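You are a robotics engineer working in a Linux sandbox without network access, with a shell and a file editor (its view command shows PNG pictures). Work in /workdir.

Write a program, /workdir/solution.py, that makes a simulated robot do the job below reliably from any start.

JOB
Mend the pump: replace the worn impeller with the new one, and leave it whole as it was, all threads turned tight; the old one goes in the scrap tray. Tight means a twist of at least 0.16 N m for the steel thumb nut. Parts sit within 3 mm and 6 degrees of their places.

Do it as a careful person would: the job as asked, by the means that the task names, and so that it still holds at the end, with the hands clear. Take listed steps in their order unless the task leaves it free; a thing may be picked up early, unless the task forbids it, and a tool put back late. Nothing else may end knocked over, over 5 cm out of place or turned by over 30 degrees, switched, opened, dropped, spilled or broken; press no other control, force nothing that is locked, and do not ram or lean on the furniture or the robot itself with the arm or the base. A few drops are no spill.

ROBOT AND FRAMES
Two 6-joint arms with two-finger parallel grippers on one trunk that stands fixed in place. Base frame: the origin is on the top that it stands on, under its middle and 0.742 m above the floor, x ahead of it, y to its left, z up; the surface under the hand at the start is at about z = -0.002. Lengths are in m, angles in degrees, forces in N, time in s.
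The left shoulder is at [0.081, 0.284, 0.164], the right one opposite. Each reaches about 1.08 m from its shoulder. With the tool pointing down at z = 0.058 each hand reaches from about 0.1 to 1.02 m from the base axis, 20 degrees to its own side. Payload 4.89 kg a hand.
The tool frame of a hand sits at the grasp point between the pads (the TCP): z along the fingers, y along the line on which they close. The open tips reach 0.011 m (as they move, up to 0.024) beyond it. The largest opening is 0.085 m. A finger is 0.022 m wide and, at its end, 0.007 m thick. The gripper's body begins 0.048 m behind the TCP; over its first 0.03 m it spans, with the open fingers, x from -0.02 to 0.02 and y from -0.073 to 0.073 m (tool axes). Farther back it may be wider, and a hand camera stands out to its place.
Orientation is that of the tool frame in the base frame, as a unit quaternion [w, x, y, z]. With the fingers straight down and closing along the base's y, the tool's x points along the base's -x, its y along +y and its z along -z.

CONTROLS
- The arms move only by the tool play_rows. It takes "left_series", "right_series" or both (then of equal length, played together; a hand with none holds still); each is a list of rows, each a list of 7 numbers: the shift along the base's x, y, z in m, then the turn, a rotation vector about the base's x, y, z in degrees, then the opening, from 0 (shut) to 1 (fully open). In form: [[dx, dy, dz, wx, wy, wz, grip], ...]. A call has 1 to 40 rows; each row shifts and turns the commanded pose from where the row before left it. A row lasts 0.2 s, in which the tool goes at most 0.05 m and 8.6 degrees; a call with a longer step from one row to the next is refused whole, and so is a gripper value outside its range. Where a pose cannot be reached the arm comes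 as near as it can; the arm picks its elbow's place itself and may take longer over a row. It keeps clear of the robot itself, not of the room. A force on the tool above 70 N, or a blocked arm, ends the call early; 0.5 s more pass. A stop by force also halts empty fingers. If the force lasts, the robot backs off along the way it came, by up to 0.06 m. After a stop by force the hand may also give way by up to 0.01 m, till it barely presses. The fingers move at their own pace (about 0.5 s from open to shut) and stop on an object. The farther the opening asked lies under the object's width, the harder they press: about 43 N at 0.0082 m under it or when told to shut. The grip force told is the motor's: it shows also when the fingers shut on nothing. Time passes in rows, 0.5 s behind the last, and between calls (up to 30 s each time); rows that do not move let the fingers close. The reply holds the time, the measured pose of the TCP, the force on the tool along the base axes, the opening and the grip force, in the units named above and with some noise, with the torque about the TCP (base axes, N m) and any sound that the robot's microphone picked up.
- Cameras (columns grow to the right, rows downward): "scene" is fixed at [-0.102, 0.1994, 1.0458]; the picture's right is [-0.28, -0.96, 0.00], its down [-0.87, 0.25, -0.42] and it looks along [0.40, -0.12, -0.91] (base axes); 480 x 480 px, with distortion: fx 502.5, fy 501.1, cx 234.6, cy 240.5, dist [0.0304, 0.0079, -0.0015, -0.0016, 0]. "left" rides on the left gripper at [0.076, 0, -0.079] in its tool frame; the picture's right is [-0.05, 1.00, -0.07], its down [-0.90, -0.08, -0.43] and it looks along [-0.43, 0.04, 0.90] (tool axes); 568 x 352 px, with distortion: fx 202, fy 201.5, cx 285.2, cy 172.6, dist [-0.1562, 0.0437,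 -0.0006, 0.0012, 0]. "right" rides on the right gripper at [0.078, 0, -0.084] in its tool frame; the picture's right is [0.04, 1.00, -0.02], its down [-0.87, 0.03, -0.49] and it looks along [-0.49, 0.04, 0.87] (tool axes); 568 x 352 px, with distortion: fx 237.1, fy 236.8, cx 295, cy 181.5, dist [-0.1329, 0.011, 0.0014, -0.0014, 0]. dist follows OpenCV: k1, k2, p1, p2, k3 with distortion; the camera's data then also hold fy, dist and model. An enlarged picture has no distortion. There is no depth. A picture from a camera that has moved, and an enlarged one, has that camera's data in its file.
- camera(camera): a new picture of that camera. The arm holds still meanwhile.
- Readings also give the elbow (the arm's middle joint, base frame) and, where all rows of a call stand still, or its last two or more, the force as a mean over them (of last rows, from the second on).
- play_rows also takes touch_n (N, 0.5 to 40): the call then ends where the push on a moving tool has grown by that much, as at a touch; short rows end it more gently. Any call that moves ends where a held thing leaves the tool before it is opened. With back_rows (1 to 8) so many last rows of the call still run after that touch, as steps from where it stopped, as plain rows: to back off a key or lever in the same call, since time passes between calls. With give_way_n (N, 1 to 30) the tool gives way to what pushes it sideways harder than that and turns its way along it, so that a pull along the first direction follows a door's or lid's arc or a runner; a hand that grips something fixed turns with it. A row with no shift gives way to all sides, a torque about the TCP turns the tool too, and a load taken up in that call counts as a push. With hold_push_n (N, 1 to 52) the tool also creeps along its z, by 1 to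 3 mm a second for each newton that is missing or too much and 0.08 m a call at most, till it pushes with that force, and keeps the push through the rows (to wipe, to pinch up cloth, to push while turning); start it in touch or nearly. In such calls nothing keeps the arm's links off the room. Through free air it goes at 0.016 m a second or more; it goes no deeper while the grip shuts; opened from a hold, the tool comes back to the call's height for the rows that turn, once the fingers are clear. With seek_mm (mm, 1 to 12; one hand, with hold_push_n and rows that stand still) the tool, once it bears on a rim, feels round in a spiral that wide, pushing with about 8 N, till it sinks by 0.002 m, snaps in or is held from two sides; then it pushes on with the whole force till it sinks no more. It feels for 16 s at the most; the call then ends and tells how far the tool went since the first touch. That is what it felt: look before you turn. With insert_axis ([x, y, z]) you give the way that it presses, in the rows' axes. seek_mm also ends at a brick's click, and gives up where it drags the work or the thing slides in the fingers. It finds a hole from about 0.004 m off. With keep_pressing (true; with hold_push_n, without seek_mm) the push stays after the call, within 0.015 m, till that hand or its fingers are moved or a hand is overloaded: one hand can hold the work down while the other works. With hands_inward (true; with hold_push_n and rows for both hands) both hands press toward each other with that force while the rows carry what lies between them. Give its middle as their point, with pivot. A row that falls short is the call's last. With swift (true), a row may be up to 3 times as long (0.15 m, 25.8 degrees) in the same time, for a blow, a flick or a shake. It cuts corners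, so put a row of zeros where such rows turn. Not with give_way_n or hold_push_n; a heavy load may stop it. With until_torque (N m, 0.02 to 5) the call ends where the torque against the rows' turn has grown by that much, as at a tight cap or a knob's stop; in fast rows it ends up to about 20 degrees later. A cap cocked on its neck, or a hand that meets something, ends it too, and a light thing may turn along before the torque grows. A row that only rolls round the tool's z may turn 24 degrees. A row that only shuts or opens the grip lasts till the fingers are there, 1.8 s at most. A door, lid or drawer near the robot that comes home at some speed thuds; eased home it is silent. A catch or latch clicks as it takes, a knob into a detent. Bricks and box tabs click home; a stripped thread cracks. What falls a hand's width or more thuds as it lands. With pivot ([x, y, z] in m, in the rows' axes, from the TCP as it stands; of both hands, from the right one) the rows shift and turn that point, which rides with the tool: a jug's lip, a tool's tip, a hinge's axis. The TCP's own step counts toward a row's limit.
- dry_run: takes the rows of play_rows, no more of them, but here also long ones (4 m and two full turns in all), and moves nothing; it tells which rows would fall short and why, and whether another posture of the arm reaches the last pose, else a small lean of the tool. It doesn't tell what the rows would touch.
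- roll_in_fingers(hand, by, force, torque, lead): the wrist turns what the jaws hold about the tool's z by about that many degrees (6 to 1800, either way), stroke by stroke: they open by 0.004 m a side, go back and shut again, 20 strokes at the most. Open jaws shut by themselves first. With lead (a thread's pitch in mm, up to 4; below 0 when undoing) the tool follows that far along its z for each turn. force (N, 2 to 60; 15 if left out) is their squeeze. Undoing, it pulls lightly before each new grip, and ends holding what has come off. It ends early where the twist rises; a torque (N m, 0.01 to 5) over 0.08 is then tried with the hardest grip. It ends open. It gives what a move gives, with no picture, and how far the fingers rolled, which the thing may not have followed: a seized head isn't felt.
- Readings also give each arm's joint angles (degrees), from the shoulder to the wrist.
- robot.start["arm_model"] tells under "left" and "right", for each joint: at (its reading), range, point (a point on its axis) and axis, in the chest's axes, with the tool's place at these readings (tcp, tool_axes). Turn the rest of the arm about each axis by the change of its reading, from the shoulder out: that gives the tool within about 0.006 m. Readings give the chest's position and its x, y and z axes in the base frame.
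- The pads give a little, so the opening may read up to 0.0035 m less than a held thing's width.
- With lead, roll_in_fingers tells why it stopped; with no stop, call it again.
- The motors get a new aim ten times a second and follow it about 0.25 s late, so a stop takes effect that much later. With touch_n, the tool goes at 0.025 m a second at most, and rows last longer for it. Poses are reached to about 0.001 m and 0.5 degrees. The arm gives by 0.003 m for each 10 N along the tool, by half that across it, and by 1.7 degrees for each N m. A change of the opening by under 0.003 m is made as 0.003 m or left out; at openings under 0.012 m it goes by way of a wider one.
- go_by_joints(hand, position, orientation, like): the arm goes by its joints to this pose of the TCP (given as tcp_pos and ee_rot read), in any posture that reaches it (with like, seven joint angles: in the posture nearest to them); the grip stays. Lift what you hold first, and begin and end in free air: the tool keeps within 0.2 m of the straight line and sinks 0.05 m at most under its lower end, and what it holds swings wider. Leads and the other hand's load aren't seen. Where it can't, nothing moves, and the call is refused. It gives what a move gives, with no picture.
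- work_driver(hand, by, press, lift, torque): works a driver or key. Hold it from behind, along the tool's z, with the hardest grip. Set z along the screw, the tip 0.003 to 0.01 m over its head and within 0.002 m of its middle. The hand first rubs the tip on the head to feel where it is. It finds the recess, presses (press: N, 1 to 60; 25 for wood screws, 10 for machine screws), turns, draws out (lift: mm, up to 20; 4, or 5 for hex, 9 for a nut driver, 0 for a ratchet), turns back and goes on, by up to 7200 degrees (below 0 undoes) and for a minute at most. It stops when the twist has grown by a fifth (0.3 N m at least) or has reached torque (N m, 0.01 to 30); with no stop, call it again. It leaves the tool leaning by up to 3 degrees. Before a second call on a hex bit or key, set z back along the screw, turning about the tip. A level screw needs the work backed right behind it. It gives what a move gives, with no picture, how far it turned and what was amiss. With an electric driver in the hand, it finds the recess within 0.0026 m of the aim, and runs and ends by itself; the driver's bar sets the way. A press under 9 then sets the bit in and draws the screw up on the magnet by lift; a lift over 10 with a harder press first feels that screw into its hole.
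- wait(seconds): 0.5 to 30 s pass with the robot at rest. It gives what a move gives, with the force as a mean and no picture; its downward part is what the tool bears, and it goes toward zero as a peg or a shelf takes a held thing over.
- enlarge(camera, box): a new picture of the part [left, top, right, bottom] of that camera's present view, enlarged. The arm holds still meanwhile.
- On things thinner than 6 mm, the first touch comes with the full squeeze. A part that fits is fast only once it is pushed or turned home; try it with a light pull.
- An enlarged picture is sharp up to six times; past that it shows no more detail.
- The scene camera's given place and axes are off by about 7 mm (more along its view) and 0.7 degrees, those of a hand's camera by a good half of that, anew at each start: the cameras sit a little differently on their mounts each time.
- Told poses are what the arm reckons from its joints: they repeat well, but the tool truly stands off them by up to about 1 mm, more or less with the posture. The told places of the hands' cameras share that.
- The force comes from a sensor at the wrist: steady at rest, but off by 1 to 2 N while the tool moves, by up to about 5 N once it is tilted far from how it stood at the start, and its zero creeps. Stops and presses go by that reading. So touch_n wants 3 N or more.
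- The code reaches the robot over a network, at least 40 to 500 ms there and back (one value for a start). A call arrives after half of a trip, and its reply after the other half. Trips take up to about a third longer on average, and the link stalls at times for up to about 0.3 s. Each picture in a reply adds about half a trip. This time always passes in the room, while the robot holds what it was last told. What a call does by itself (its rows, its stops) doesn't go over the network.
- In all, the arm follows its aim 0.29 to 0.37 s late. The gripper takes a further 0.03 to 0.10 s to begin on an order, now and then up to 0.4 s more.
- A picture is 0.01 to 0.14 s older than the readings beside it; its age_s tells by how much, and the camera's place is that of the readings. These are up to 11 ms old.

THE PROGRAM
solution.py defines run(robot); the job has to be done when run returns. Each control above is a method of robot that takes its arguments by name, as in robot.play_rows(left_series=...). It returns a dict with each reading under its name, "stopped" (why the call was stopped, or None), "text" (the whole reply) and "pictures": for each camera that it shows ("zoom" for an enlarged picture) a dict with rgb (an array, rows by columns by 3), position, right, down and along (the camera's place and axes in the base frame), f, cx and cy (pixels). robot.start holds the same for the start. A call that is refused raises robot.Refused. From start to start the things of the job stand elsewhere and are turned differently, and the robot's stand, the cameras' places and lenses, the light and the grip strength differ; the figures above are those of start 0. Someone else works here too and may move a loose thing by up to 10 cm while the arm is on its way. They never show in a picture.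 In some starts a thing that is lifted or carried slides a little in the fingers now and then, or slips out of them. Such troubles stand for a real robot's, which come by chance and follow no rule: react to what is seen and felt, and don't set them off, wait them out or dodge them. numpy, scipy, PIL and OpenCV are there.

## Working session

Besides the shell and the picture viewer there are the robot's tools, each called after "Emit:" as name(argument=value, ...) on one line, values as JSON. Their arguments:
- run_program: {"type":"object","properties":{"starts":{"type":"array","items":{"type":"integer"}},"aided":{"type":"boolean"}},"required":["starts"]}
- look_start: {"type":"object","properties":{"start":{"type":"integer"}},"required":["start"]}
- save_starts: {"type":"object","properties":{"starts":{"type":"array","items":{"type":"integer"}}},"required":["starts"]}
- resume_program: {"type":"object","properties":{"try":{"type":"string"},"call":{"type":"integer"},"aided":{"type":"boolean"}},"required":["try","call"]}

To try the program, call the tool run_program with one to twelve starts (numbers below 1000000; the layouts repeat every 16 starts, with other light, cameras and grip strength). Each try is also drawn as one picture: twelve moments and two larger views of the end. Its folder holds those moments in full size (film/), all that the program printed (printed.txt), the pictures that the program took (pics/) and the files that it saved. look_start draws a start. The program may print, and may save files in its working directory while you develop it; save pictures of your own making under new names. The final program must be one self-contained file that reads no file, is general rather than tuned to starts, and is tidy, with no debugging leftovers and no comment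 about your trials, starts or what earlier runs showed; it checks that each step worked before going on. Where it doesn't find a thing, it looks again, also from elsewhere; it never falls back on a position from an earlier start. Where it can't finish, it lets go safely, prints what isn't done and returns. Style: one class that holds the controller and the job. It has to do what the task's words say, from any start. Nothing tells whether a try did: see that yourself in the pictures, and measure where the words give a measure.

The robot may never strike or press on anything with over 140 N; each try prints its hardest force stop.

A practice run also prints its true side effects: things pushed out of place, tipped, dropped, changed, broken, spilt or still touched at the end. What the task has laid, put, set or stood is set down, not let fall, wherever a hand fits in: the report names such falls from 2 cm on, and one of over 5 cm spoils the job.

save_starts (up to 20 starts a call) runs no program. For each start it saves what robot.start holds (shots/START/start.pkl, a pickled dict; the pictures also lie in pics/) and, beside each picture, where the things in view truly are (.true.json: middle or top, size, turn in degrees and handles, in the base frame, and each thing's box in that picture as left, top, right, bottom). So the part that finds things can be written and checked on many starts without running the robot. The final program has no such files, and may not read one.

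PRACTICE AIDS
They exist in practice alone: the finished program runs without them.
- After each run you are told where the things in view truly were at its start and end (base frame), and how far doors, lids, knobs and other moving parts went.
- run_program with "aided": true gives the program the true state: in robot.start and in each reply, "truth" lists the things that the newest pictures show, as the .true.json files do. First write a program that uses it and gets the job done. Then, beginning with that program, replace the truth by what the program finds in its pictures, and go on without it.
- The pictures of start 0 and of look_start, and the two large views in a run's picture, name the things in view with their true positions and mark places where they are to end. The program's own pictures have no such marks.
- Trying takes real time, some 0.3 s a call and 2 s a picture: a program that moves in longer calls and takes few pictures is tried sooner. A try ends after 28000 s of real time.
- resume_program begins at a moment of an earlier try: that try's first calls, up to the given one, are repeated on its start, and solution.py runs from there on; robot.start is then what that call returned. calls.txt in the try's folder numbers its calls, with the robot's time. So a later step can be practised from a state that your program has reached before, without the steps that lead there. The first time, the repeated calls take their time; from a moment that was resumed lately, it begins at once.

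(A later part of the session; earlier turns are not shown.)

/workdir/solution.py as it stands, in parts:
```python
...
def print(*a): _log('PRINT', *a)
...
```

```bash
cd /workdir && cp my/sol.py solution.py && cp my/sol.py my/final_v2.py && python3 -c "import solution; print(solution.run)" && wc solution.py && sed -n 1,420p solution.py
```

```text
<function run at 0x7f4b5465ed40>
 1684  9877 85881 solution.py
"""Mends the drain pump: strips it, swaps the impeller and builds it up again.

A pose is [x, y, z, yaw, lean x, lean y]: the TCP in m, the bearing of the tool's x axis (the
camera's side) and a level rotation vector that leans the tool out of the vertical, in degrees.
The sizes of the pump's parts are nominal, and are scaled by the measured circle of its studs.
"""
from contextlib import suppress
from functools import lru_cache
from itertools import islice, product
from types import SimpleNamespace

import cv2
import numpy as np
from scipy import ndimage, optimize
from scipy.spatial.transform import Rotation

UP = np.array([0.0, 0.0, 1.0])
SIDE = {"left": 1, "right": -1}
OTHER = {"left": "right", "right": "left"}
WIDEST = 0.085
FINGER_GAP = 0.005
HOVER = 0.07
ELBOW_OVERHANG = 0.08
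FARTHEST_AHEAD = 0.6
TRUNK_FOOT = 0.055
NODS = (0, 10, -10, 20, -20, 28, -28, 35, -35, 45, 55)
PAD_SHIFTS = (0, 0.006, -0.006)
GIVE_PER_N = np.array([0.00012, 0.00012, 0.00027])

STUD_CIRCLE = 0.055
STUD_TOP = 0.1275
SHAFT_TOP = 0.099
FLANGE_RADIUS = 0.065
FLANGE_TOP = 0.072
FLANGE_BOTTOM = 0.055
EAR_DEPTH = 0.0298
EAR_THICKNESS = 0.005
EAR_HOLE = [(0.0033, 0, 0)]
VANE_DEPTH = 0.002
VANE_THICKNESS = 0.002
THREAD_PITCH_MM = 0.8
THREAD_LENGTH = 0.0043
TIGHT_NM = 0.24
PRESS_N = 49
SEAT_SLACK = 0.0026
TRAY_HALF = np.array([0.065, 0.055])
TRAY_RIM = 0.03
TRAY_FLOOR = 0.004

# width: where it is gripped; depth: of the fingertips under its top; seat: its top over the bench when
# fitted; flats: angle between two ways to grip it; rings: edges of its top face as (radius, side on
# which the face ends, number of knurls); body: cylinders as (radius, from, to), measured down from its
# top; circles: its other round edges as (radius, distance from its top); likeness: the least score of
# its outline at which it counts as found.
SHAPES = {
    "nut": dict(radius=0.012, height=0.0138, width=0.0228, depth=0.0105, seat=0.1283, flats=20,
                rings=[(0.00405, -1, 0), (0.011, 1, 18)], body=[(0.0115, 0, 0.0095), (0.0065, 0.0095, 0.0136)],
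                circles=[(0.004, 0), (0.0033, 0.0136)], likeness=0.3),
    "housing": dict(radius=0.068, height=0.074, width=0.0306, depth=0.024, seat=0.1435, flats=120,
                    rings=[(0.012, 0, 0)], body=[(0.0145, 0, EAR_DEPTH), (0.033, EAR_DEPTH, 0.072)],
                    circles=[(0.012, 0), (0.0153, 0.006), (0.033, 0.035)], likeness=0.19),
    "cap": dict(radius=0.008, height=0.0138, width=0.0155, depth=0.0105, seat=0.1045, flats=30,
                rings=[(0.0077, 1, 0)], body=[(0.0079, 0.0019, 0.0138)],
                circles=[(0.0079, 0.0058), (0.0036, 0.0138)], likeness=0.3),
    "impeller": dict(radius=0.0225, height=0.016, width=0.0442, depth=0.0122, seat=0.0905, flats=60,
                     rings=[(0.0033, 0, 0), (0.00675, 0, 0)], body=[(0.00675, 0, 0.014), (0.0225, 0.014, 0.016)],
                     circles=[(0.0033, 0), (0.0037, 0.016)], likeness=0.3),
}

CELL = 0.003
CELLS = np.stack(np.meshgrid(np.arange(-0.15, 0.7, CELL), np.arange(-0.66, 0.66, CELL), indexing="ij"), -1)

# Where the camera stands and what it looks at in a survey; y counts toward the hand's own side.
SURVEY = [((0.34, 0.33), (0.30, 0.48)), ((0.30, 0.27), (0.22, 0.25)), ((0.17, 0.17), (0.20, 0.15)),
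          ((0.32, 0.10), (0.25, 0.02)), ((0.17, 0.00), (0.20, -0.08)), ((0.32, -0.05), (0.25, -0.16)),
          ((0.20, -0.07), (0.22, -0.32)), ((0.30, -0.12), (0.30, -0.46))]


# ---------------------------------------------------------------- geometry

def bearing(angle):
    """Level unit vectors at the given angles."""
    angle = np.radians(angle)
    return np.stack([np.cos(angle), np.sin(angle), 0 * angle], -1)


def angle_of(vector):
    return np.degrees(np.arctan2(vector[1], vector[0]))


def wrap(angle, period=360):
    return (angle + period / 2) % period - period / 2


def apart(a, b):
    """Level distance between points."""
    return np.linalg.norm(np.asarray(a)[..., :2] - np.asarray(b)[..., :2], axis=-1)


def unit(vector):
    return vector / np.linalg.norm(vector)


def frame_along(way, spin=0.0):
    """Three axes, as rows, of which the last points the given way; the others are spun round it, in radians."""
    first = unit(np.cross(way, [0.61, 0.59, 0.53]))
    first = np.cos(spin) * first + np.sin(spin) * np.cross(unit(way), first)
    return np.array([first, np.cross(unit(way), first), unit(way)])


def pose_at(point, yaw, nod=0.0):
    """A pose whose fingers swing toward the camera's side by nod."""
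    return np.array([*point, yaw, *(nod * bearing(yaw - 90)[:2])], float)


def shifted(pose, shift):
    return pose + np.r_[shift, 0, 0, 0]


def at_height(place, z):
    return np.r_[place[:2], z, place[3:]]


def axes_of(pose):
    upright = np.column_stack([bearing(pose[3]), bearing(pose[3] - 90), -UP])
    return Rotation.from_rotvec([pose[4], pose[5], 0], degrees=True).as_matrix() @ upright


def slid_to(pose, z):
    """A pose shifted along the tool's own axis to a height."""
    along = axes_of(pose)[:, 2]
    return shifted(pose, along * (z - pose[2]) / along[2])


def tip_reach(opening):
    """How far the fingertips stand beyond the TCP."""
    return np.sqrt(0.057 ** 2 - (opening / 2 - 0.0062) ** 2) - 0.033


def arm_joints(pose, base, side):
    """The three joints of the wrist and the elbow, when the tool of the arm that stands at base has a pose."""
    upper_arm, forearm, wrist_link, sideways = 0.425, 0.392, 0.1, 0.133
    shoulder, along = at_height(base, 0.164), axes_of(pose)[:, 2]
    last = pose[:3] - 0.242 * along
    level = np.sqrt(max(apart(last, shoulder) ** 2 - sideways ** 2, 1e-6))
    ahead = bearing(angle_of(last - shoulder) + side * angle_of([level, sideways]))
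    leftward = np.cross(UP, ahead)
    middle = last + wrist_link * unit(np.cross(leftward, along))
    first = middle + side * 0.127 * leftward
    span = np.linalg.norm(first - shoulder)
    bend = np.arccos(np.clip((upper_arm ** 2 + span ** 2 - forearm ** 2) / (2 * upper_arm * span), -1, 1))
    lift = np.arctan2((first - shoulder) @ UP, (first - shoulder) @ ahead) + bend
    return np.array([last, middle, first, shoulder + upper_arm * (np.cos(lift) * ahead + np.sin(lift) * UP)])


@lru_cache(maxsize=None)
def hand_points(opening):
    """Points on the underside of the gripper and its camera, in the tool's frame."""
    inner, tip = opening / 2, tip_reach(opening)
    knuckle = 0.065 + 0.1 * opening
    # x from, x to, |y| from, |y| to, z
    slabs = [(-0.011, 0.011, inner, inner + 0.008, tip), (-0.011, 0.011, inner, inner + 0.014, tip - 0.006),
             (-0.014, 0.014, inner, inner + 0.02, tip - 0.037), (-0.014, 0.014, inner, inner + 0.035, tip - 0.042),
             (-0.02, 0.02, 0, inner + 0.014, tip - 0.056), (-0.02, 0.02, 0, 0.043, -0.048),
             (-0.009, 0.009, 0.03, (inner + 0.035 + knuckle) / 2, tip - 0.047), (-0.009, 0.009, 0.04, knuckle, -0.04),
             (-0.055, -0.029, 0, 0.019, -0.084), (0.062, 0.108, 0, 0.025, -0.074), (0.03, 0.062, 0, 0.012, -0.1),
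             (-0.038, 0.038, 0, 0.014, -0.1), (-0.028, 0.028, 0, 0.028, -0.1)]
    return np.array([(x, side * y, z) for x0, x1, y0, y1, z in slabs for side in (-1, 1)
                     for x in np.linspace(x0, x1, 2 + int((x1 - x0) / 0.008))
                     for y in np.linspace(y0, y1, 2 + int((y1 - y0) / 0.008))])


def arm_points(joints):
    """Points on the underside of the wrist and the forearm."""
    ring = bearing(np.arange(0, 360, 45.0))
    bowl = 0.06 * np.vstack([ring, 0.7 * (ring - UP), -UP])
    return (np.linspace(joints[:-1], joints[1:], 4, endpoint=False).reshape(-1, 1, 3) + bowl).reshape(-1, 3)


def cells_at(z):
    return np.dstack([CELLS, np.full(CELLS.shape[:2], z)])


def read_map(chart, points):
    index = np.round((np.asarray(points)[..., :2] - CELLS[0, 0]) / CELL).astype(int)
    index = np.clip(index, 0, np.array(chart.shape[:2]) - 1)
    return chart[index[..., 0], index[..., 1]]


def disc(radius):
    return cv2.getStructuringElement(cv2.MORPH_ELLIPSE, (2 * int(round(radius)) + 1,) * 2)


def outside_box(points, centre, yaw, half=TRAY_HALF):
    """How far points lie outside a level rectangle, by default one of the tray's size; below zero inside it."""
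    offset = np.asarray(points)[..., :2] - centre[:2]
    return (np.abs(offset @ bearing(np.array([yaw, yaw + 90]))[:, :2].T) - half).max(-1)


def meeting_point(rays):
    """The point nearest to rays given as (eye, point on the ray)."""
    left, right = np.zeros((3, 3)), np.zeros(3)
    for eye, point in rays:
        way = point - eye
        across = (np.eye(3) - np.outer(way, way) / (way @ way)) / (way @ way)
        left, right = left + across, right + across @ eye
    return np.linalg.solve(left, right)


# ---------------------------------------------------------------- pictures

def camera_axes(picture):
    return np.column_stack([picture["right"], picture["down"], picture["along"]])


def seen_from(picture, position, axes):
    return dict(picture, position=position, right=axes[:, 0], down=axes[:, 1], along=axes[:, 2])


def in_frame(picture, origin, axes):
    """The picture with its camera's place given in another frame."""
    return seen_from(picture, axes.T @ (picture["position"] - origin), axes.T @ camera_axes(picture))


def remounted(picture, error):
    """The picture with its camera shifted and turned, in its own axes, by a mounting error."""
    axes = camera_axes(picture)
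    return seen_from(picture, picture["position"] + axes @ error[:3],
                     axes @ Rotation.from_rotvec(error[3:]).as_matrix())


def project(picture, points):
    """Pixels of points; those that the lens cannot show land far outside the picture."""
    local = (np.asarray(points, float) - picture["position"]) @ camera_axes(picture)
    depth = np.maximum(local[..., 2], 1e-6)
    x, y = local[..., 0] / depth, local[..., 1] / depth
    k1, k2, p1, p2, k3 = picture.get("dist", np.zeros(5))
    r2 = np.minimum(x * x + y * y, 1.7)
    gain = 1 + r2 * (k1 + r2 * (k2 + r2 * k3))
    x, y = np.clip(x, -9, 9), np.clip(y, -9, 9)
    u = x * gain + 2 * p1 * x * y + p2 * (r2 + 2 * x * x)
    v = y * gain + 2 * p2 * x * y + p1 * (r2 + 2 * y * y)
    return np.stack([picture["cx"] + picture["f"] * u, picture["cy"] + picture.get("fy", picture["f"]) * v], -1)


def sample(image, picture, points, border=cv2.BORDER_CONSTANT):
    pixels = project(picture, points).astype(np.float32)
    return cv2.remap(np.float32(image), pixels[..., 0], pixels[..., 1], cv2.INTER_LINEAR, borderMode=border)


def in_view(picture, points, margin=0):
    pixels = project(picture, points)
    return ((pixels >= margin) & (pixels <= np.array(picture["rgb"].shape[1::-1]) - 1 - margin)).all(-1)


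def pixel_size(picture, point):
    return float((point - picture["position"]) @ picture["along"] / picture["f"])


def level_grid(centre, half, step):
    ticks = np.arange(-np.ceil(half / step), np.ceil(half / step) + 1) * step
    x, y = np.meshgrid(ticks, ticks, indexing="ij")
    return np.dstack([x, y, 0 * x]) + centre


def correlate(image, kernel):
    return cv2.filter2D(np.float32(image), -1, np.float32(kernel), borderType=cv2.BORDER_CONSTANT)


def log_colours(picture):
    return np.log(cv2.GaussianBlur(np.float32(picture["rgb"]), (0, 0), 1.2) + 6)


def tones(picture, blur):
    return cv2.GaussianBlur(np.sqrt(np.float32(picture["rgb"]) + 8), (0, 0), blur)


def redness(picture):
    colours = log_colours(picture)
    return np.clip(1.5 * (colours[..., 0] - colours[..., 1] - 0.3), 0, 1)


def bench_masks(pictures):
    """For each picture, the pixels that show the bare green bench."""
    green = np.float32([-0.7, 1, -0.3])
    middle = level_grid([0.24, 0, 0], 0.45, 0.008)[40:-40]
    tints = []
    for picture in pictures:
        colours = log_colours(picture)
        probes = sample(colours, picture, middle)[in_view(picture, middle)]
        order = np.argsort(probes @ green)
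        tints.append(colours - np.median(probes[order[int(0.6 * len(order)):]], 0))
    greys = np.concatenate([tint[tint[..., 1] > -0.3] @ green for tint in tints])
    grey = np.median(np.append(greys[(greys < -0.11) & (greys > -0.4)], -0.2))
    masks = []
    for tint in tints:
        paleness = tint @ green / grey
        possible = (tint[..., 1] > -1.3) & (tint[..., 1] - tint[..., 2] > -0.25)
        smooth = ndimage.gaussian_gradient_magnitude(tint[..., 1], 1) < 0.025
        sure = ndimage.binary_opening(possible & (paleness < 0.45), iterations=2)
        likely = ndimage.binary_opening(possible & smooth & (paleness < 0.7), iterations=2)
        masks.append(ndimage.binary_propagation(sure, mask=sure | likely))
    return masks


def find_tray(pictures, z):
    """Score, middle and yaw of the red tray whose rim is at height z."""
    cells = cells_at(z)
    count = sum(in_view(picture, cells) for picture in pictures)
    red = sum(sample(redness(picture), picture, cells) for picture in pictures) / np.maximum(count, 1)
    patch = level_grid(np.zeros(3), 0.11, CELL)
    best = (-1.0, None, 0)
    for yaw in range(0, 180, 5):
        outside = outside_box(patch, np.zeros(2), yaw)
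        inner, outer = (outside < 0) & (outside > -0.025), (outside > 0) & (outside < 0.015)
        score = correlate(red, inner / inner.sum() - outer / outer.sum())
        at = np.unravel_index(score.argmax(), score.shape)
        if score[at] > best[0]:
            best = (score[at], cells[at], yaw)
    return best


def edge_field(picture, centre, half, step):
    """Edges on a level patch, as complex numbers of at most unit size at twice the gradient's angle."""
    grid = level_grid(centre, half, step)
    image = tones(picture, max(0.7, 0.6 * step / pixel_size(picture, centre)))
    patch = sample(image, picture, grid, cv2.BORDER_REPLICATE)
    doubled = (((cv2.Scharr(patch, -1, 0, 1) + 1j * cv2.Scharr(patch, -1, 1, 0)) / 32) ** 2).mean(2)
    return grid, doubled / (np.abs(doubled) + 0.15 ** 2)


def ring_score(field, radius):
    """For each place of an edge field, how much of a circle is seen around it."""
    ticks = np.arange(-int(radius + 4), int(radius + 4) + 1.0)
    offset = ticks[:, None] + 1j * ticks
    weight = np.exp(-0.5 * ((np.abs(offset) - radius) / 0.8) ** 2)
    kernel = weight / weight.sum() * np.exp(2j * np.angle(offset))
    return correlate(field.real, kernel.real) + correlate(field.imag, kernel.imag)


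def rings_score(field, radii):
    scores = [ring_score(field, radius) for radius in radii]
    return (np.mean(scores, 0) + np.min(scores, 0)) / 2


def find_face(picture, guess, rings, scale, reach, spread=0.04):
    """Finds a level face with the given rings within reach of a guess, at the height of the guess."""
    radii = scale * np.array([ring[0] for ring in rings])
    step = max(min(radii.min() / 14, 0.0003), 0.8 * pixel_size(picture, guess))
    grid, field = edge_field(picture, guess, reach + 1.3 * radii.max(), step)
    best = (-1.0, guess, 1.0)
    for size in 1 + np.linspace(-spread, spread, 1 + 2 * int(np.ceil(spread * radii.max() / step))):
        score = np.where(apart(grid, guess) <= reach, rings_score(field, radii * size / step), -1)
        at = np.unravel_index(score.argmax(), score.shape)
        if score[at] > best[0]:
            best = (score[at], grid[at], size)
    centre, fitted, fit = fit_face(picture, best[1], rings, radii * best[2])
    return SimpleNamespace(score=best[0], fit=fit, centre=centre, size=fitted.sum() / radii.sum(),
                           ray=(picture["position"], centre))


def fit_face(picture, centre, rings, radii):
    """Fits rings to the edges near them; gives their middle, their radii and the share that fits."""
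    pixel = pixel_size(picture, centre)
    image = tones(picture, 0.7)
    angles = np.arange(0.0, 360.0, 2.0)
    outward = bearing(angles)
    for band in (0.0006 + 1.5 * pixel, 0.0004 + pixel):
        terms, offsets = [], []
        for k, (_, side, knurls) in enumerate(rings):
            along = (side or 1) * np.arange(-band - pixel, band + pixel, pixel / 4)
            points = centre + outward[:, None] * (radii[k] + along)[:, None]
            profile = sample(image, picture, points, cv2.BORDER_REPLICATE)
            slope = ndimage.gaussian_filter(profile, (0.7 if knurls else 3, 2, 0), (0, 1, 0), mode="nearest")
            slope = 4 * np.sqrt((slope ** 2).mean(2))
            floor = np.maximum(0.1, (0.2 if side else 0.95) * slope[:, 1:-1].max(1, keepdims=True))
            peak = (slope[:, 1:-1] >= slope[:, :-2]) & (slope[:, 1:-1] > slope[:, 2:]) & (slope[:, 1:-1] > floor)
            term = np.zeros((len(angles), 2 + 3 * len(rings)))
            term[:, :2], term[:, 2 + 3 * k] = outward[:, :2], 1
            if knurls:
                term[:, 3 + 3 * k:5 + 3 * k] = bearing(knurls * angles)[:, :2]
            terms.append(term[peak.any(1)])
            offsets.append(along[1:-1][peak.argmax(1)][peak.any(1)])
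        terms, offsets = np.vstack(terms), np.concatenate(offsets)
        weight = np.ones(len(offsets))
        for width in (band, band / 2, 1.5 * pixel, pixel, pixel):
            weighted = terms.T * weight ** 2
            change = np.linalg.solve(weighted @ terms + 0.5 * np.eye(len(weighted)), weighted @ offsets)
            weight = np.clip(1 - ((offsets - terms @ change) / max(width, 0.0002)) ** 2, 0, 1)
        centre, radii = centre + np.r_[change[:2], 0], radii + change[2::3]
    return centre, radii, weight.sum() / len(angles) / len(rings)


def read_field(field, offsets):
    """Values of a square patch at offsets from its middle, in cells."""
    index = np.moveaxis(offsets[..., :2], -1, 0) + (len(field) - 1) / 2
    return ndimage.map_coordinates(field, index, order=1)


def find_vanes(picture, top, scale):
    """Score and bearing of the six vanes of an impeller."""
    step = max(0.0002, 0.8 * pixel_size(picture, top))
    _, field = edge_field(picture, top - UP * VANE_DEPTH * scale, 0.025 * scale, step)
    angles = np.arange(0.0, 360.0, 0.5)
    spokes = bearing(angles) * np.linspace(0.009, 0.021, 25)[:, None, None]
    flanks = [read_field(field, (spokes + side * VANE_THICKNESS / 2 * bearing(angles + 90)) * scale / step)
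              for side in (-1, 1)]
    score = -(np.mean(flanks, (0, 1)) * np.exp(-2j * np.radians(angles))).real.reshape(6, -1).mean(0)
    return score.max(), angles[score.argmax()]


def find_ears(picture, top, scale):
    """Score of the three holes of a loose housing, and the bearing of the one opposite its outlet."""
    step = max(0.0003, 0.8 * pixel_size(picture, top))
    _, field = edge_field(picture, top - UP * EAR_DEPTH * scale, 0.063 * scale, step)
    holes = ndimage.maximum_filter(ring_score(field, EAR_HOLE[0][0] * scale / step), int(0.003 / step) | 1)
    angles = np.arange(0.0, 360.0, 0.25)
    score = read_field(holes, bearing(angles) * STUD_CIRCLE * scale / step).reshape(3, -1).mean(0)
    score = ndimage.gaussian_filter1d(score, 4, mode="wrap")
    return score.max(), ear_opposite_outlet(picture, top, scale, angles[score.argmax()])
```

Emit:
run_program(starts=[136,137,138,139,140,141,142,143,144,145,146,147], aided=false)

```text
start 136: the program ran to its end; ended at 1752 s after 612 calls; force stops 0; side effects: none; picture: runs/043_start136/film.png
truly, at the start (base frame, m): new impeller middle [0.308, 0.072, 0.008], turned -43.0 degrees; pump housing middle [0.186, 0.051, 0.108], turned -90.0 degrees; steel thumb nut middle [0.242, 0.051, 0.123], turned -90.0 degrees; steel thumb nut middle [0.158, 0.1, 0.123], turned -90.0 degrees; steel thumb nut middle [0.157, 0.003, 0.123], turned -90.0 degrees; scrap top [0.141, -0.153, 0.004], turned 177.0 degrees; leaflet middle [0.502, 0.03, 0.129], turned -101.0 degrees
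truly, at the end (base frame, m): new impeller middle [0.185, 0.051, 0.084], turned 30.0 degrees; pump housing middle [0.185, 0.051, 0.108], turned -90.0 degrees; steel thumb nut middle [0.242, 0.051, 0.123], turned -69.0 degrees; steel thumb nut middle [0.158, 0.1, 0.123], turned -149.0 degrees; steel thumb nut middle [0.157, 0.003, 0.123], turned -106.0 degrees; worn impeller middle [0.141, -0.152, 0.012], turned -66.0 degrees; scrap top [0.141, -0.153, 0.004], turned 177.0 degrees
The pump is mended.

start 137: the program ran to its end; ended at 1885 s after 608 calls; force stops 0; side effects: none; picture: runs/043_start137/film.png
truly, at the start (base frame, m): new impeller middle [0.193, 0.15, 0.001], turned -62.0 degrees; pump housing middle [0.182, 0.03, 0.105], turned -87.0 degrees; shaft cap middle [0.181, 0.03, 0.096], turned -87.0 degrees; steel thumb nut middle [0.239, 0.034, 0.122], turned -140.0 degrees; steel thumb nut middle [0.149, 0.079, 0.121], turned -86.0 degrees; steel thumb nut middle [0.155, -0.022, 0.121], turned 69.0 degrees; worn impeller middle [0.181, 0.03, 0.08], turned -87.0 degrees; scrap top [0.228, -0.176, -0.004], turned -125.0 degrees; leaflet middle [0.473, -0.03, 0.132], turned -86.0 degrees
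truly, at the end (base frame, m): new impeller middle [0.181, 0.03, 0.08], turned -87.0 degrees; pump housing middle [0.182, 0.03, 0.105], turned -87.0 degrees; shaft cap middle [0.181, 0.03, 0.096], turned -90.0 degrees; steel thumb nut middle [0.239, 0.034, 0.12], turned -7.0 degrees; steel thumb nut middle [0.149, 0.079, 0.12], turned 16.0 degrees; steel thumb nut middle [0.155, -0.022, 0.12], turned -30.0 degrees; worn impeller middle [0.231, -0.176, 0.005], turned -95.0 degrees; scrap top [0.228, -0.176, -0.004], turned -125.0 degrees
The pump is mended.

start 138: the program ran to its end; ended at 1971 s after 638 calls; force stops 0; side effects: none; picture: runs/043_start138/film.png
truly, at the start (base frame, m): new impeller middle [0.247, -0.066, -0.001], turned -55.0 degrees; pump housing middle [0.188, 0.122, 0.093], turned -89.0 degrees; shaft cap middle [0.188, 0.122, 0.084], turned -89.0 degrees; steel thumb nut middle [0.24, 0.122, 0.107], turned -45.0 degrees; steel thumb nut middle [0.161, 0.167, 0.107], turned -102.0 degrees; steel thumb nut middle [0.162, 0.076, 0.108], turned 4.0 degrees; worn impeller middle [0.188, 0.122, 0.07], turned -89.0 degrees; scrap top [0.084, -0.166, -0.005], turned -110.0 degrees; leaflet middle [0.502, 0.235, 0.125], turned -98.0 degrees
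truly, at the end (base frame, m): new impeller middle [0.188, 0.122, 0.07], turned -89.0 degrees; pump housing middle [0.188, 0.121, 0.093], turned -89.0 degrees; shaft cap middle [0.188, 0.122, 0.084], turned 89.0 degrees; steel thumb nut middle [0.24, 0.122, 0.106], turned 170.0 degrees; steel thumb nut middle [0.161, 0.167, 0.106], turned 17.0 degrees; steel thumb nut middle [0.162, 0.076, 0.106], turned -166.0 degrees; worn impeller middle [0.088, -0.166, 0.003], turned -80.0 degrees; scrap top [0.084, -0.166, -0.005], turned -110.0 degrees
The pump is mended.

start 139: the program ran to its end; ended at 1536 s after 611 calls; force stops 0; side effects: none; picture: runs/043_start139/film.png
truly, at the start (base frame, m): new impeller middle [0.281, -0.077, 0.003], turned 47.0 degrees; pump housing middle [0.166, 0.029, 0.1], turned -85.0 degrees; steel thumb nut middle [0.22, 0.034, 0.115], turned -85.0 degrees; steel thumb nut middle [0.135, 0.074, 0.115], turned 54.0 degrees; steel thumb nut middle [0.143, -0.02, 0.115], turned -85.0 degrees; leaflet middle [0.486, -0.018, 0.13], turned -96.0 degrees
truly, at the end (base frame, m): new impeller middle [0.166, 0.029, 0.077], turned 35.0 degrees; pump housing middle [0.166, 0.029, 0.1], turned -85.0 degrees; steel thumb nut middle [0.22, 0.034, 0.115], turned 22.0 degrees; steel thumb nut middle [0.135, 0.074, 0.115], turned 8.0 degrees; steel thumb nut middle [0.143, -0.02, 0.115], turned 10.0 degrees; scrap top [0.031, -0.231, -0.001], turned -97.0 degrees
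The pump is mended.

start 140: the program ran to its end; ended at 1833 s after 702 calls; force stops 0; side effects: none; picture: runs/043_start140/film.png
truly, at the start (base frame, m): new impeller middle [0.326, -0.085, 0.002], turned 108.0 degrees; pump housing middle [0.19, 0.078, 0.099], turned -90.0 degrees; shaft cap middle [0.19, 0.078, 0.09], turned -90.0 degrees; steel thumb nut middle [0.244, 0.078, 0.113], turned -90.0 degrees; steel thumb nut middle [0.163, 0.125, 0.114], turned -91.0 degrees; steel thumb nut middle [0.162, 0.031, 0.114], turned -32.0 degrees; worn impeller middle [0.19, 0.078, 0.076], turned -90.0 degrees; scrap top [0.131, -0.143, -0.002], turned -78.0 degrees; leaflet middle [0.512, 0.037, 0.133], turned -88.0 degrees
truly, at the end (base frame, m): new impeller middle [0.19, 0.078, 0.076], turned 90.0 degrees; pump housing middle [0.19, 0.078, 0.099], turned -90.0 degrees; shaft cap middle [0.19, 0.078, 0.09], turned 132.0 degrees; steel thumb nut middle [0.244, 0.078, 0.113], turned -15.0 degrees; steel thumb nut middle [0.163, 0.125, 0.113], turned -65.0 degrees; steel thumb nut middle [0.162, 0.031, 0.113], turned -93.0 degrees; worn impeller middle [0.133, -0.144, 0.006], turned -50.0 degrees; scrap top [0.131, -0.143, -0.002], turned -78.0 degrees
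The pump is mended.

start 141: the program ran to its end; ended at 1619 s after 588 calls; force stops 0; side effects: none; picture: runs/043_start141/film.png
truly, at the start (base frame, m): new impeller middle [0.224, -0.044, 0.001], turned 139.0 degrees; pump housing middle [0.161, 0.084, 0.098], turned -95.0 degrees; steel thumb nut middle [0.214, 0.08, 0.113], turned -157.0 degrees; steel thumb nut middle [0.137, 0.134, 0.114], turned 36.0 degrees; steel thumb nut middle [0.129, 0.04, 0.113], turned 23.0 degrees; scrap top [0.149, -0.159, -0.003], turned -38.0 degrees; leaflet middle [0.409, -0.047, 0.136], turned -103.0 degrees
truly, at the end (base frame, m): new impeller middle [0.16, 0.084, 0.075], turned 145.0 degrees; pump housing middle [0.161, 0.084, 0.098], turned -95.0 degrees; steel thumb nut middle [0.214, 0.08, 0.112], turned 29.0 degrees; steel thumb nut middle [0.137, 0.134, 0.112], turned 179.0 degrees; steel thumb nut middle [0.129, 0.04, 0.112], turned 39.0 degrees; worn impeller middle [0.151, -0.161, 0.005], turned -100.0 degrees; scrap top [0.149, -0.159, -0.003], turned -38.0 degrees
The pump is mended.

start 142: the program ran to its end; ended at 1992 s after 605 calls; force stops 0; side effects: none; picture: runs/043_start142/film.png
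truly, at the start (base frame, m): new impeller middle [0.312, 0.061, -0.001], turned -102.0 degrees; pump housing middle [0.21, 0.136, 0.097], turned -96.0 degrees; steel thumb nut middle [0.264, 0.13, 0.112], turned 74.0 degrees; steel thumb nut middle [0.187, 0.186, 0.111], turned -96.0 degrees; steel thumb nut middle [0.177, 0.092, 0.112], turned 25.0 degrees; scrap top [0.304, -0.176, -0.005], turned -88.0 degrees; leaflet middle [0.483, 0.173, 0.118], turned -96.0 degrees
truly, at the end (base frame, m): new impeller middle [0.21, 0.136, 0.073], turned -156.0 degrees; pump housing middle [0.21, 0.136, 0.097], turned -96.0 degrees; steel thumb nut middle [0.264, 0.13, 0.111], turned -23.0 degrees; steel thumb nut middle [0.187, 0.186, 0.111], turned -77.0 degrees; steel thumb nut middle [0.177, 0.092, 0.111], turned -151.0 degrees; worn impeller middle [0.306, -0.176, 0.003], turned -60.0 degrees; scrap top [0.304, -0.176, -0.005], turned -88.0 degrees
The pump is mended.

start 143: the program ran to its end; ended at 2342 s after 1616 calls; force stops 0; side effects: none; picture: runs/043_start143/film.png
truly, at the start (base frame, m): new impeller middle [0.129, 0.187, 0.005], turned -61.0 degrees; pump housing middle [0.196, 0.061, 0.1], turned -89.0 degrees; shaft cap middle [0.195, 0.061, 0.092], turned -89.0 degrees; steel thumb nut middle [0.249, 0.062, 0.114], turned -89.0 degrees; steel thumb nut middle [0.168, 0.106, 0.114], turned -89.0 degrees; steel thumb nut middle [0.17, 0.014, 0.115], turned -103.0 degrees; worn impeller middle [0.195, 0.061, 0.077], turned -89.0 degrees; scrap top [0.269, -0.113, 0.001], turned -23.0 degrees; leaflet middle [0.502, 0.182, 0.131], turned -83.0 degrees; scrap tray middle [0.269, -0.113, 0.012], turned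 -23.0 degrees
truly, at the end (base frame, m): new impeller middle [0.195, 0.061, 0.077], turned -29.0 degrees; pump housing middle [0.196, 0.06, 0.1], turned -89.0 degrees; shaft cap middle [0.195, 0.061, 0.092], turned -47.0 degrees; steel thumb nut middle [0.249, 0.062, 0.114], turned -4.0 degrees; steel thumb nut middle [0.168, 0.106, 0.114], turned -62.0 degrees; steel thumb nut middle [0.17, 0.014, 0.114], turned 99.0 degrees; worn impeller middle [0.27, -0.113, 0.009], turned -85.0 degrees; scrap top [0.269, -0.113, 0.001], turned -23.0 degrees
The pump is mended.

start 144: the program ran to its end; ended at 1476 s after 599 calls; force stops 0; side effects: none; picture: runs/043_start144/film.png
truly, at the start (base frame, m): new impeller middle [0.278, 0.082, 0.005], turned -20.0 degrees; pump housing middle [0.188, 0.055, 0.1], turned -93.0 degrees; shaft cap middle [0.187, 0.055, 0.092], turned -93.0 degrees; steel thumb nut middle [0.24, 0.053, 0.115], turned 50.0 degrees; steel thumb nut middle [0.163, 0.102, 0.114], turned -93.0 degrees; steel thumb nut middle [0.159, 0.011, 0.115], turned -76.0 degrees; worn impeller middle [0.187, 0.055, 0.077], turned -93.0 degrees; scrap top [0.105, -0.167, 0.002], turned -174.0 degrees; leaflet middle [0.48, 0.113, 0.122], turned -86.0 degrees
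truly, at the end (base frame, m): new impeller middle [0.187, 0.055, 0.077], turned -33.0 degrees; pump housing middle [0.188, 0.056, 0.1], turned -93.0 degrees; shaft cap middle [0.187, 0.055, 0.092], turned 177.0 degrees; steel thumb nut middle [0.24, 0.053, 0.114], turned -77.0 degrees; steel thumb nut middle [0.163, 0.102, 0.114], turned -95.0 degrees; steel thumb nut middle [0.159, 0.011, 0.114], turned -99.0 degrees; worn impeller middle [0.108, -0.169, 0.009], turned -54.0 degrees; scrap top [0.105, -0.167, 0.002], turned -174.0 degrees
The pump is mended.

start 145: the program ran to its end; ended at 1576 s after 588 calls; force stops 0; side effects: none; picture: runs/043_start145/film.png
truly, at the start (base frame, m): new impeller middle [0.348, 0.12, 0.004], turned 42.0 degrees; pump housing middle [0.189, 0.136, 0.1], turned -93.0 degrees; shaft cap middle [0.188, 0.136, 0.092], turned -93.0 degrees; steel thumb nut middle [0.242, 0.132, 0.114], turned -93.0 degrees; steel thumb nut middle [0.164, 0.184, 0.114], turned -93.0 degrees; steel thumb nut middle [0.159, 0.091, 0.114], turned -93.0 degrees; worn impeller middle [0.188, 0.136, 0.077], turned -93.0 degrees; scrap top [0.055, -0.148, 0.001], turned -54.0 degrees; leaflet middle [0.525, 0.164, 0.139], turned -96.0 degrees
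truly, at the end (base frame, m): new impeller middle [0.188, 0.136, 0.077], turned 27.0 degrees; pump housing middle [0.188, 0.135, 0.1], turned -93.0 degrees; shaft cap middle [0.188, 0.136, 0.092], turned -133.0 degrees; steel thumb nut middle [0.242, 0.132, 0.114], turned -51.0 degrees; steel thumb nut middle [0.164, 0.184, 0.114], turned -86.0 degrees; steel thumb nut middle [0.159, 0.091, 0.114], turned -103.0 degrees; worn impeller middle [0.053, -0.151, 0.008], turned -115.0 degrees; scrap top [0.055, -0.148, 0.001], turned -54.0 degrees
The pump is mended.

start 146: the program ran to its end; ended at 1621 s after 700 calls; force stops 0; side effects: none; picture: runs/043_start146/film.png
truly, at the start (base frame, m): new impeller middle [0.306, -0.07, 0.007], turned 92.0 degrees; pump housing middle [0.202, 0.042, 0.1], turned -94.0 degrees; steel thumb nut middle [0.253, 0.038, 0.115], turned 126.0 degrees; steel thumb nut middle [0.179, 0.089, 0.114], turned -94.0 degrees; steel thumb nut middle [0.172, -0.001, 0.114], turned 114.0 degrees; scrap top [0.138, -0.171, 0.004], turned -97.0 degrees; leaflet middle [0.498, -0.001, 0.141], turned -92.0 degrees
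truly, at the end (base frame, m): new impeller middle [0.201, 0.042, 0.078], turned 86.0 degrees; pump housing middle [0.203, 0.042, 0.1], turned -94.0 degrees; steel thumb nut middle [0.253, 0.038, 0.114], turned -140.0 degrees; steel thumb nut middle [0.179, 0.089, 0.114], turned -130.0 degrees; steel thumb nut middle [0.172, -0.001, 0.114], turned -64.0 degrees; worn impeller middle [0.138, -0.171, 0.011], turned -70.0 degrees; scrap top [0.138, -0.171, 0.004], turned -97.0 degrees
The pump is mended.

start 147: the program ran to its end; ended at 1682 s after 698 calls; force stops 0; side effects: none; picture: runs/043_start147/film.png
truly, at the start (base frame, m): new impeller middle [0.022, 0.128, 0.001], turned -16.0 degrees; pump housing middle [0.176, 0.151, 0.099], turned -87.0 degrees; steel thumb nut middle [0.23, 0.154, 0.114], turned 35.0 degrees; steel thumb nut middle [0.145, 0.197, 0.114], turned 16.0 degrees; steel thumb nut middle [0.151, 0.102, 0.114], turned -87.0 degrees; scrap top [0.169, -0.069, -0.003], turned 19.0 degrees; leaflet middle [0.496, 0.168, 0.132], turned -91.0 degrees; scrap tray middle [0.169, -0.069, 0.008], turned 19.0 degrees
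truly, at the end (base frame, m): pump housing middle [0.175, 0.151, 0.099], turned -87.0 degrees; steel thumb nut middle [0.23, 0.154, 0.114], turned -16.0 degrees; steel thumb nut middle [0.145, 0.197, 0.114], turned 170.0 degrees; steel thumb nut middle [0.151, 0.102, 0.114], turned -105.0 degrees; worn impeller middle [0.168, -0.069, 0.005], turned -40.0 degrees; scrap top [0.169, -0.069, -0.003], turned 19.0 degrees
The pump is mended.
```

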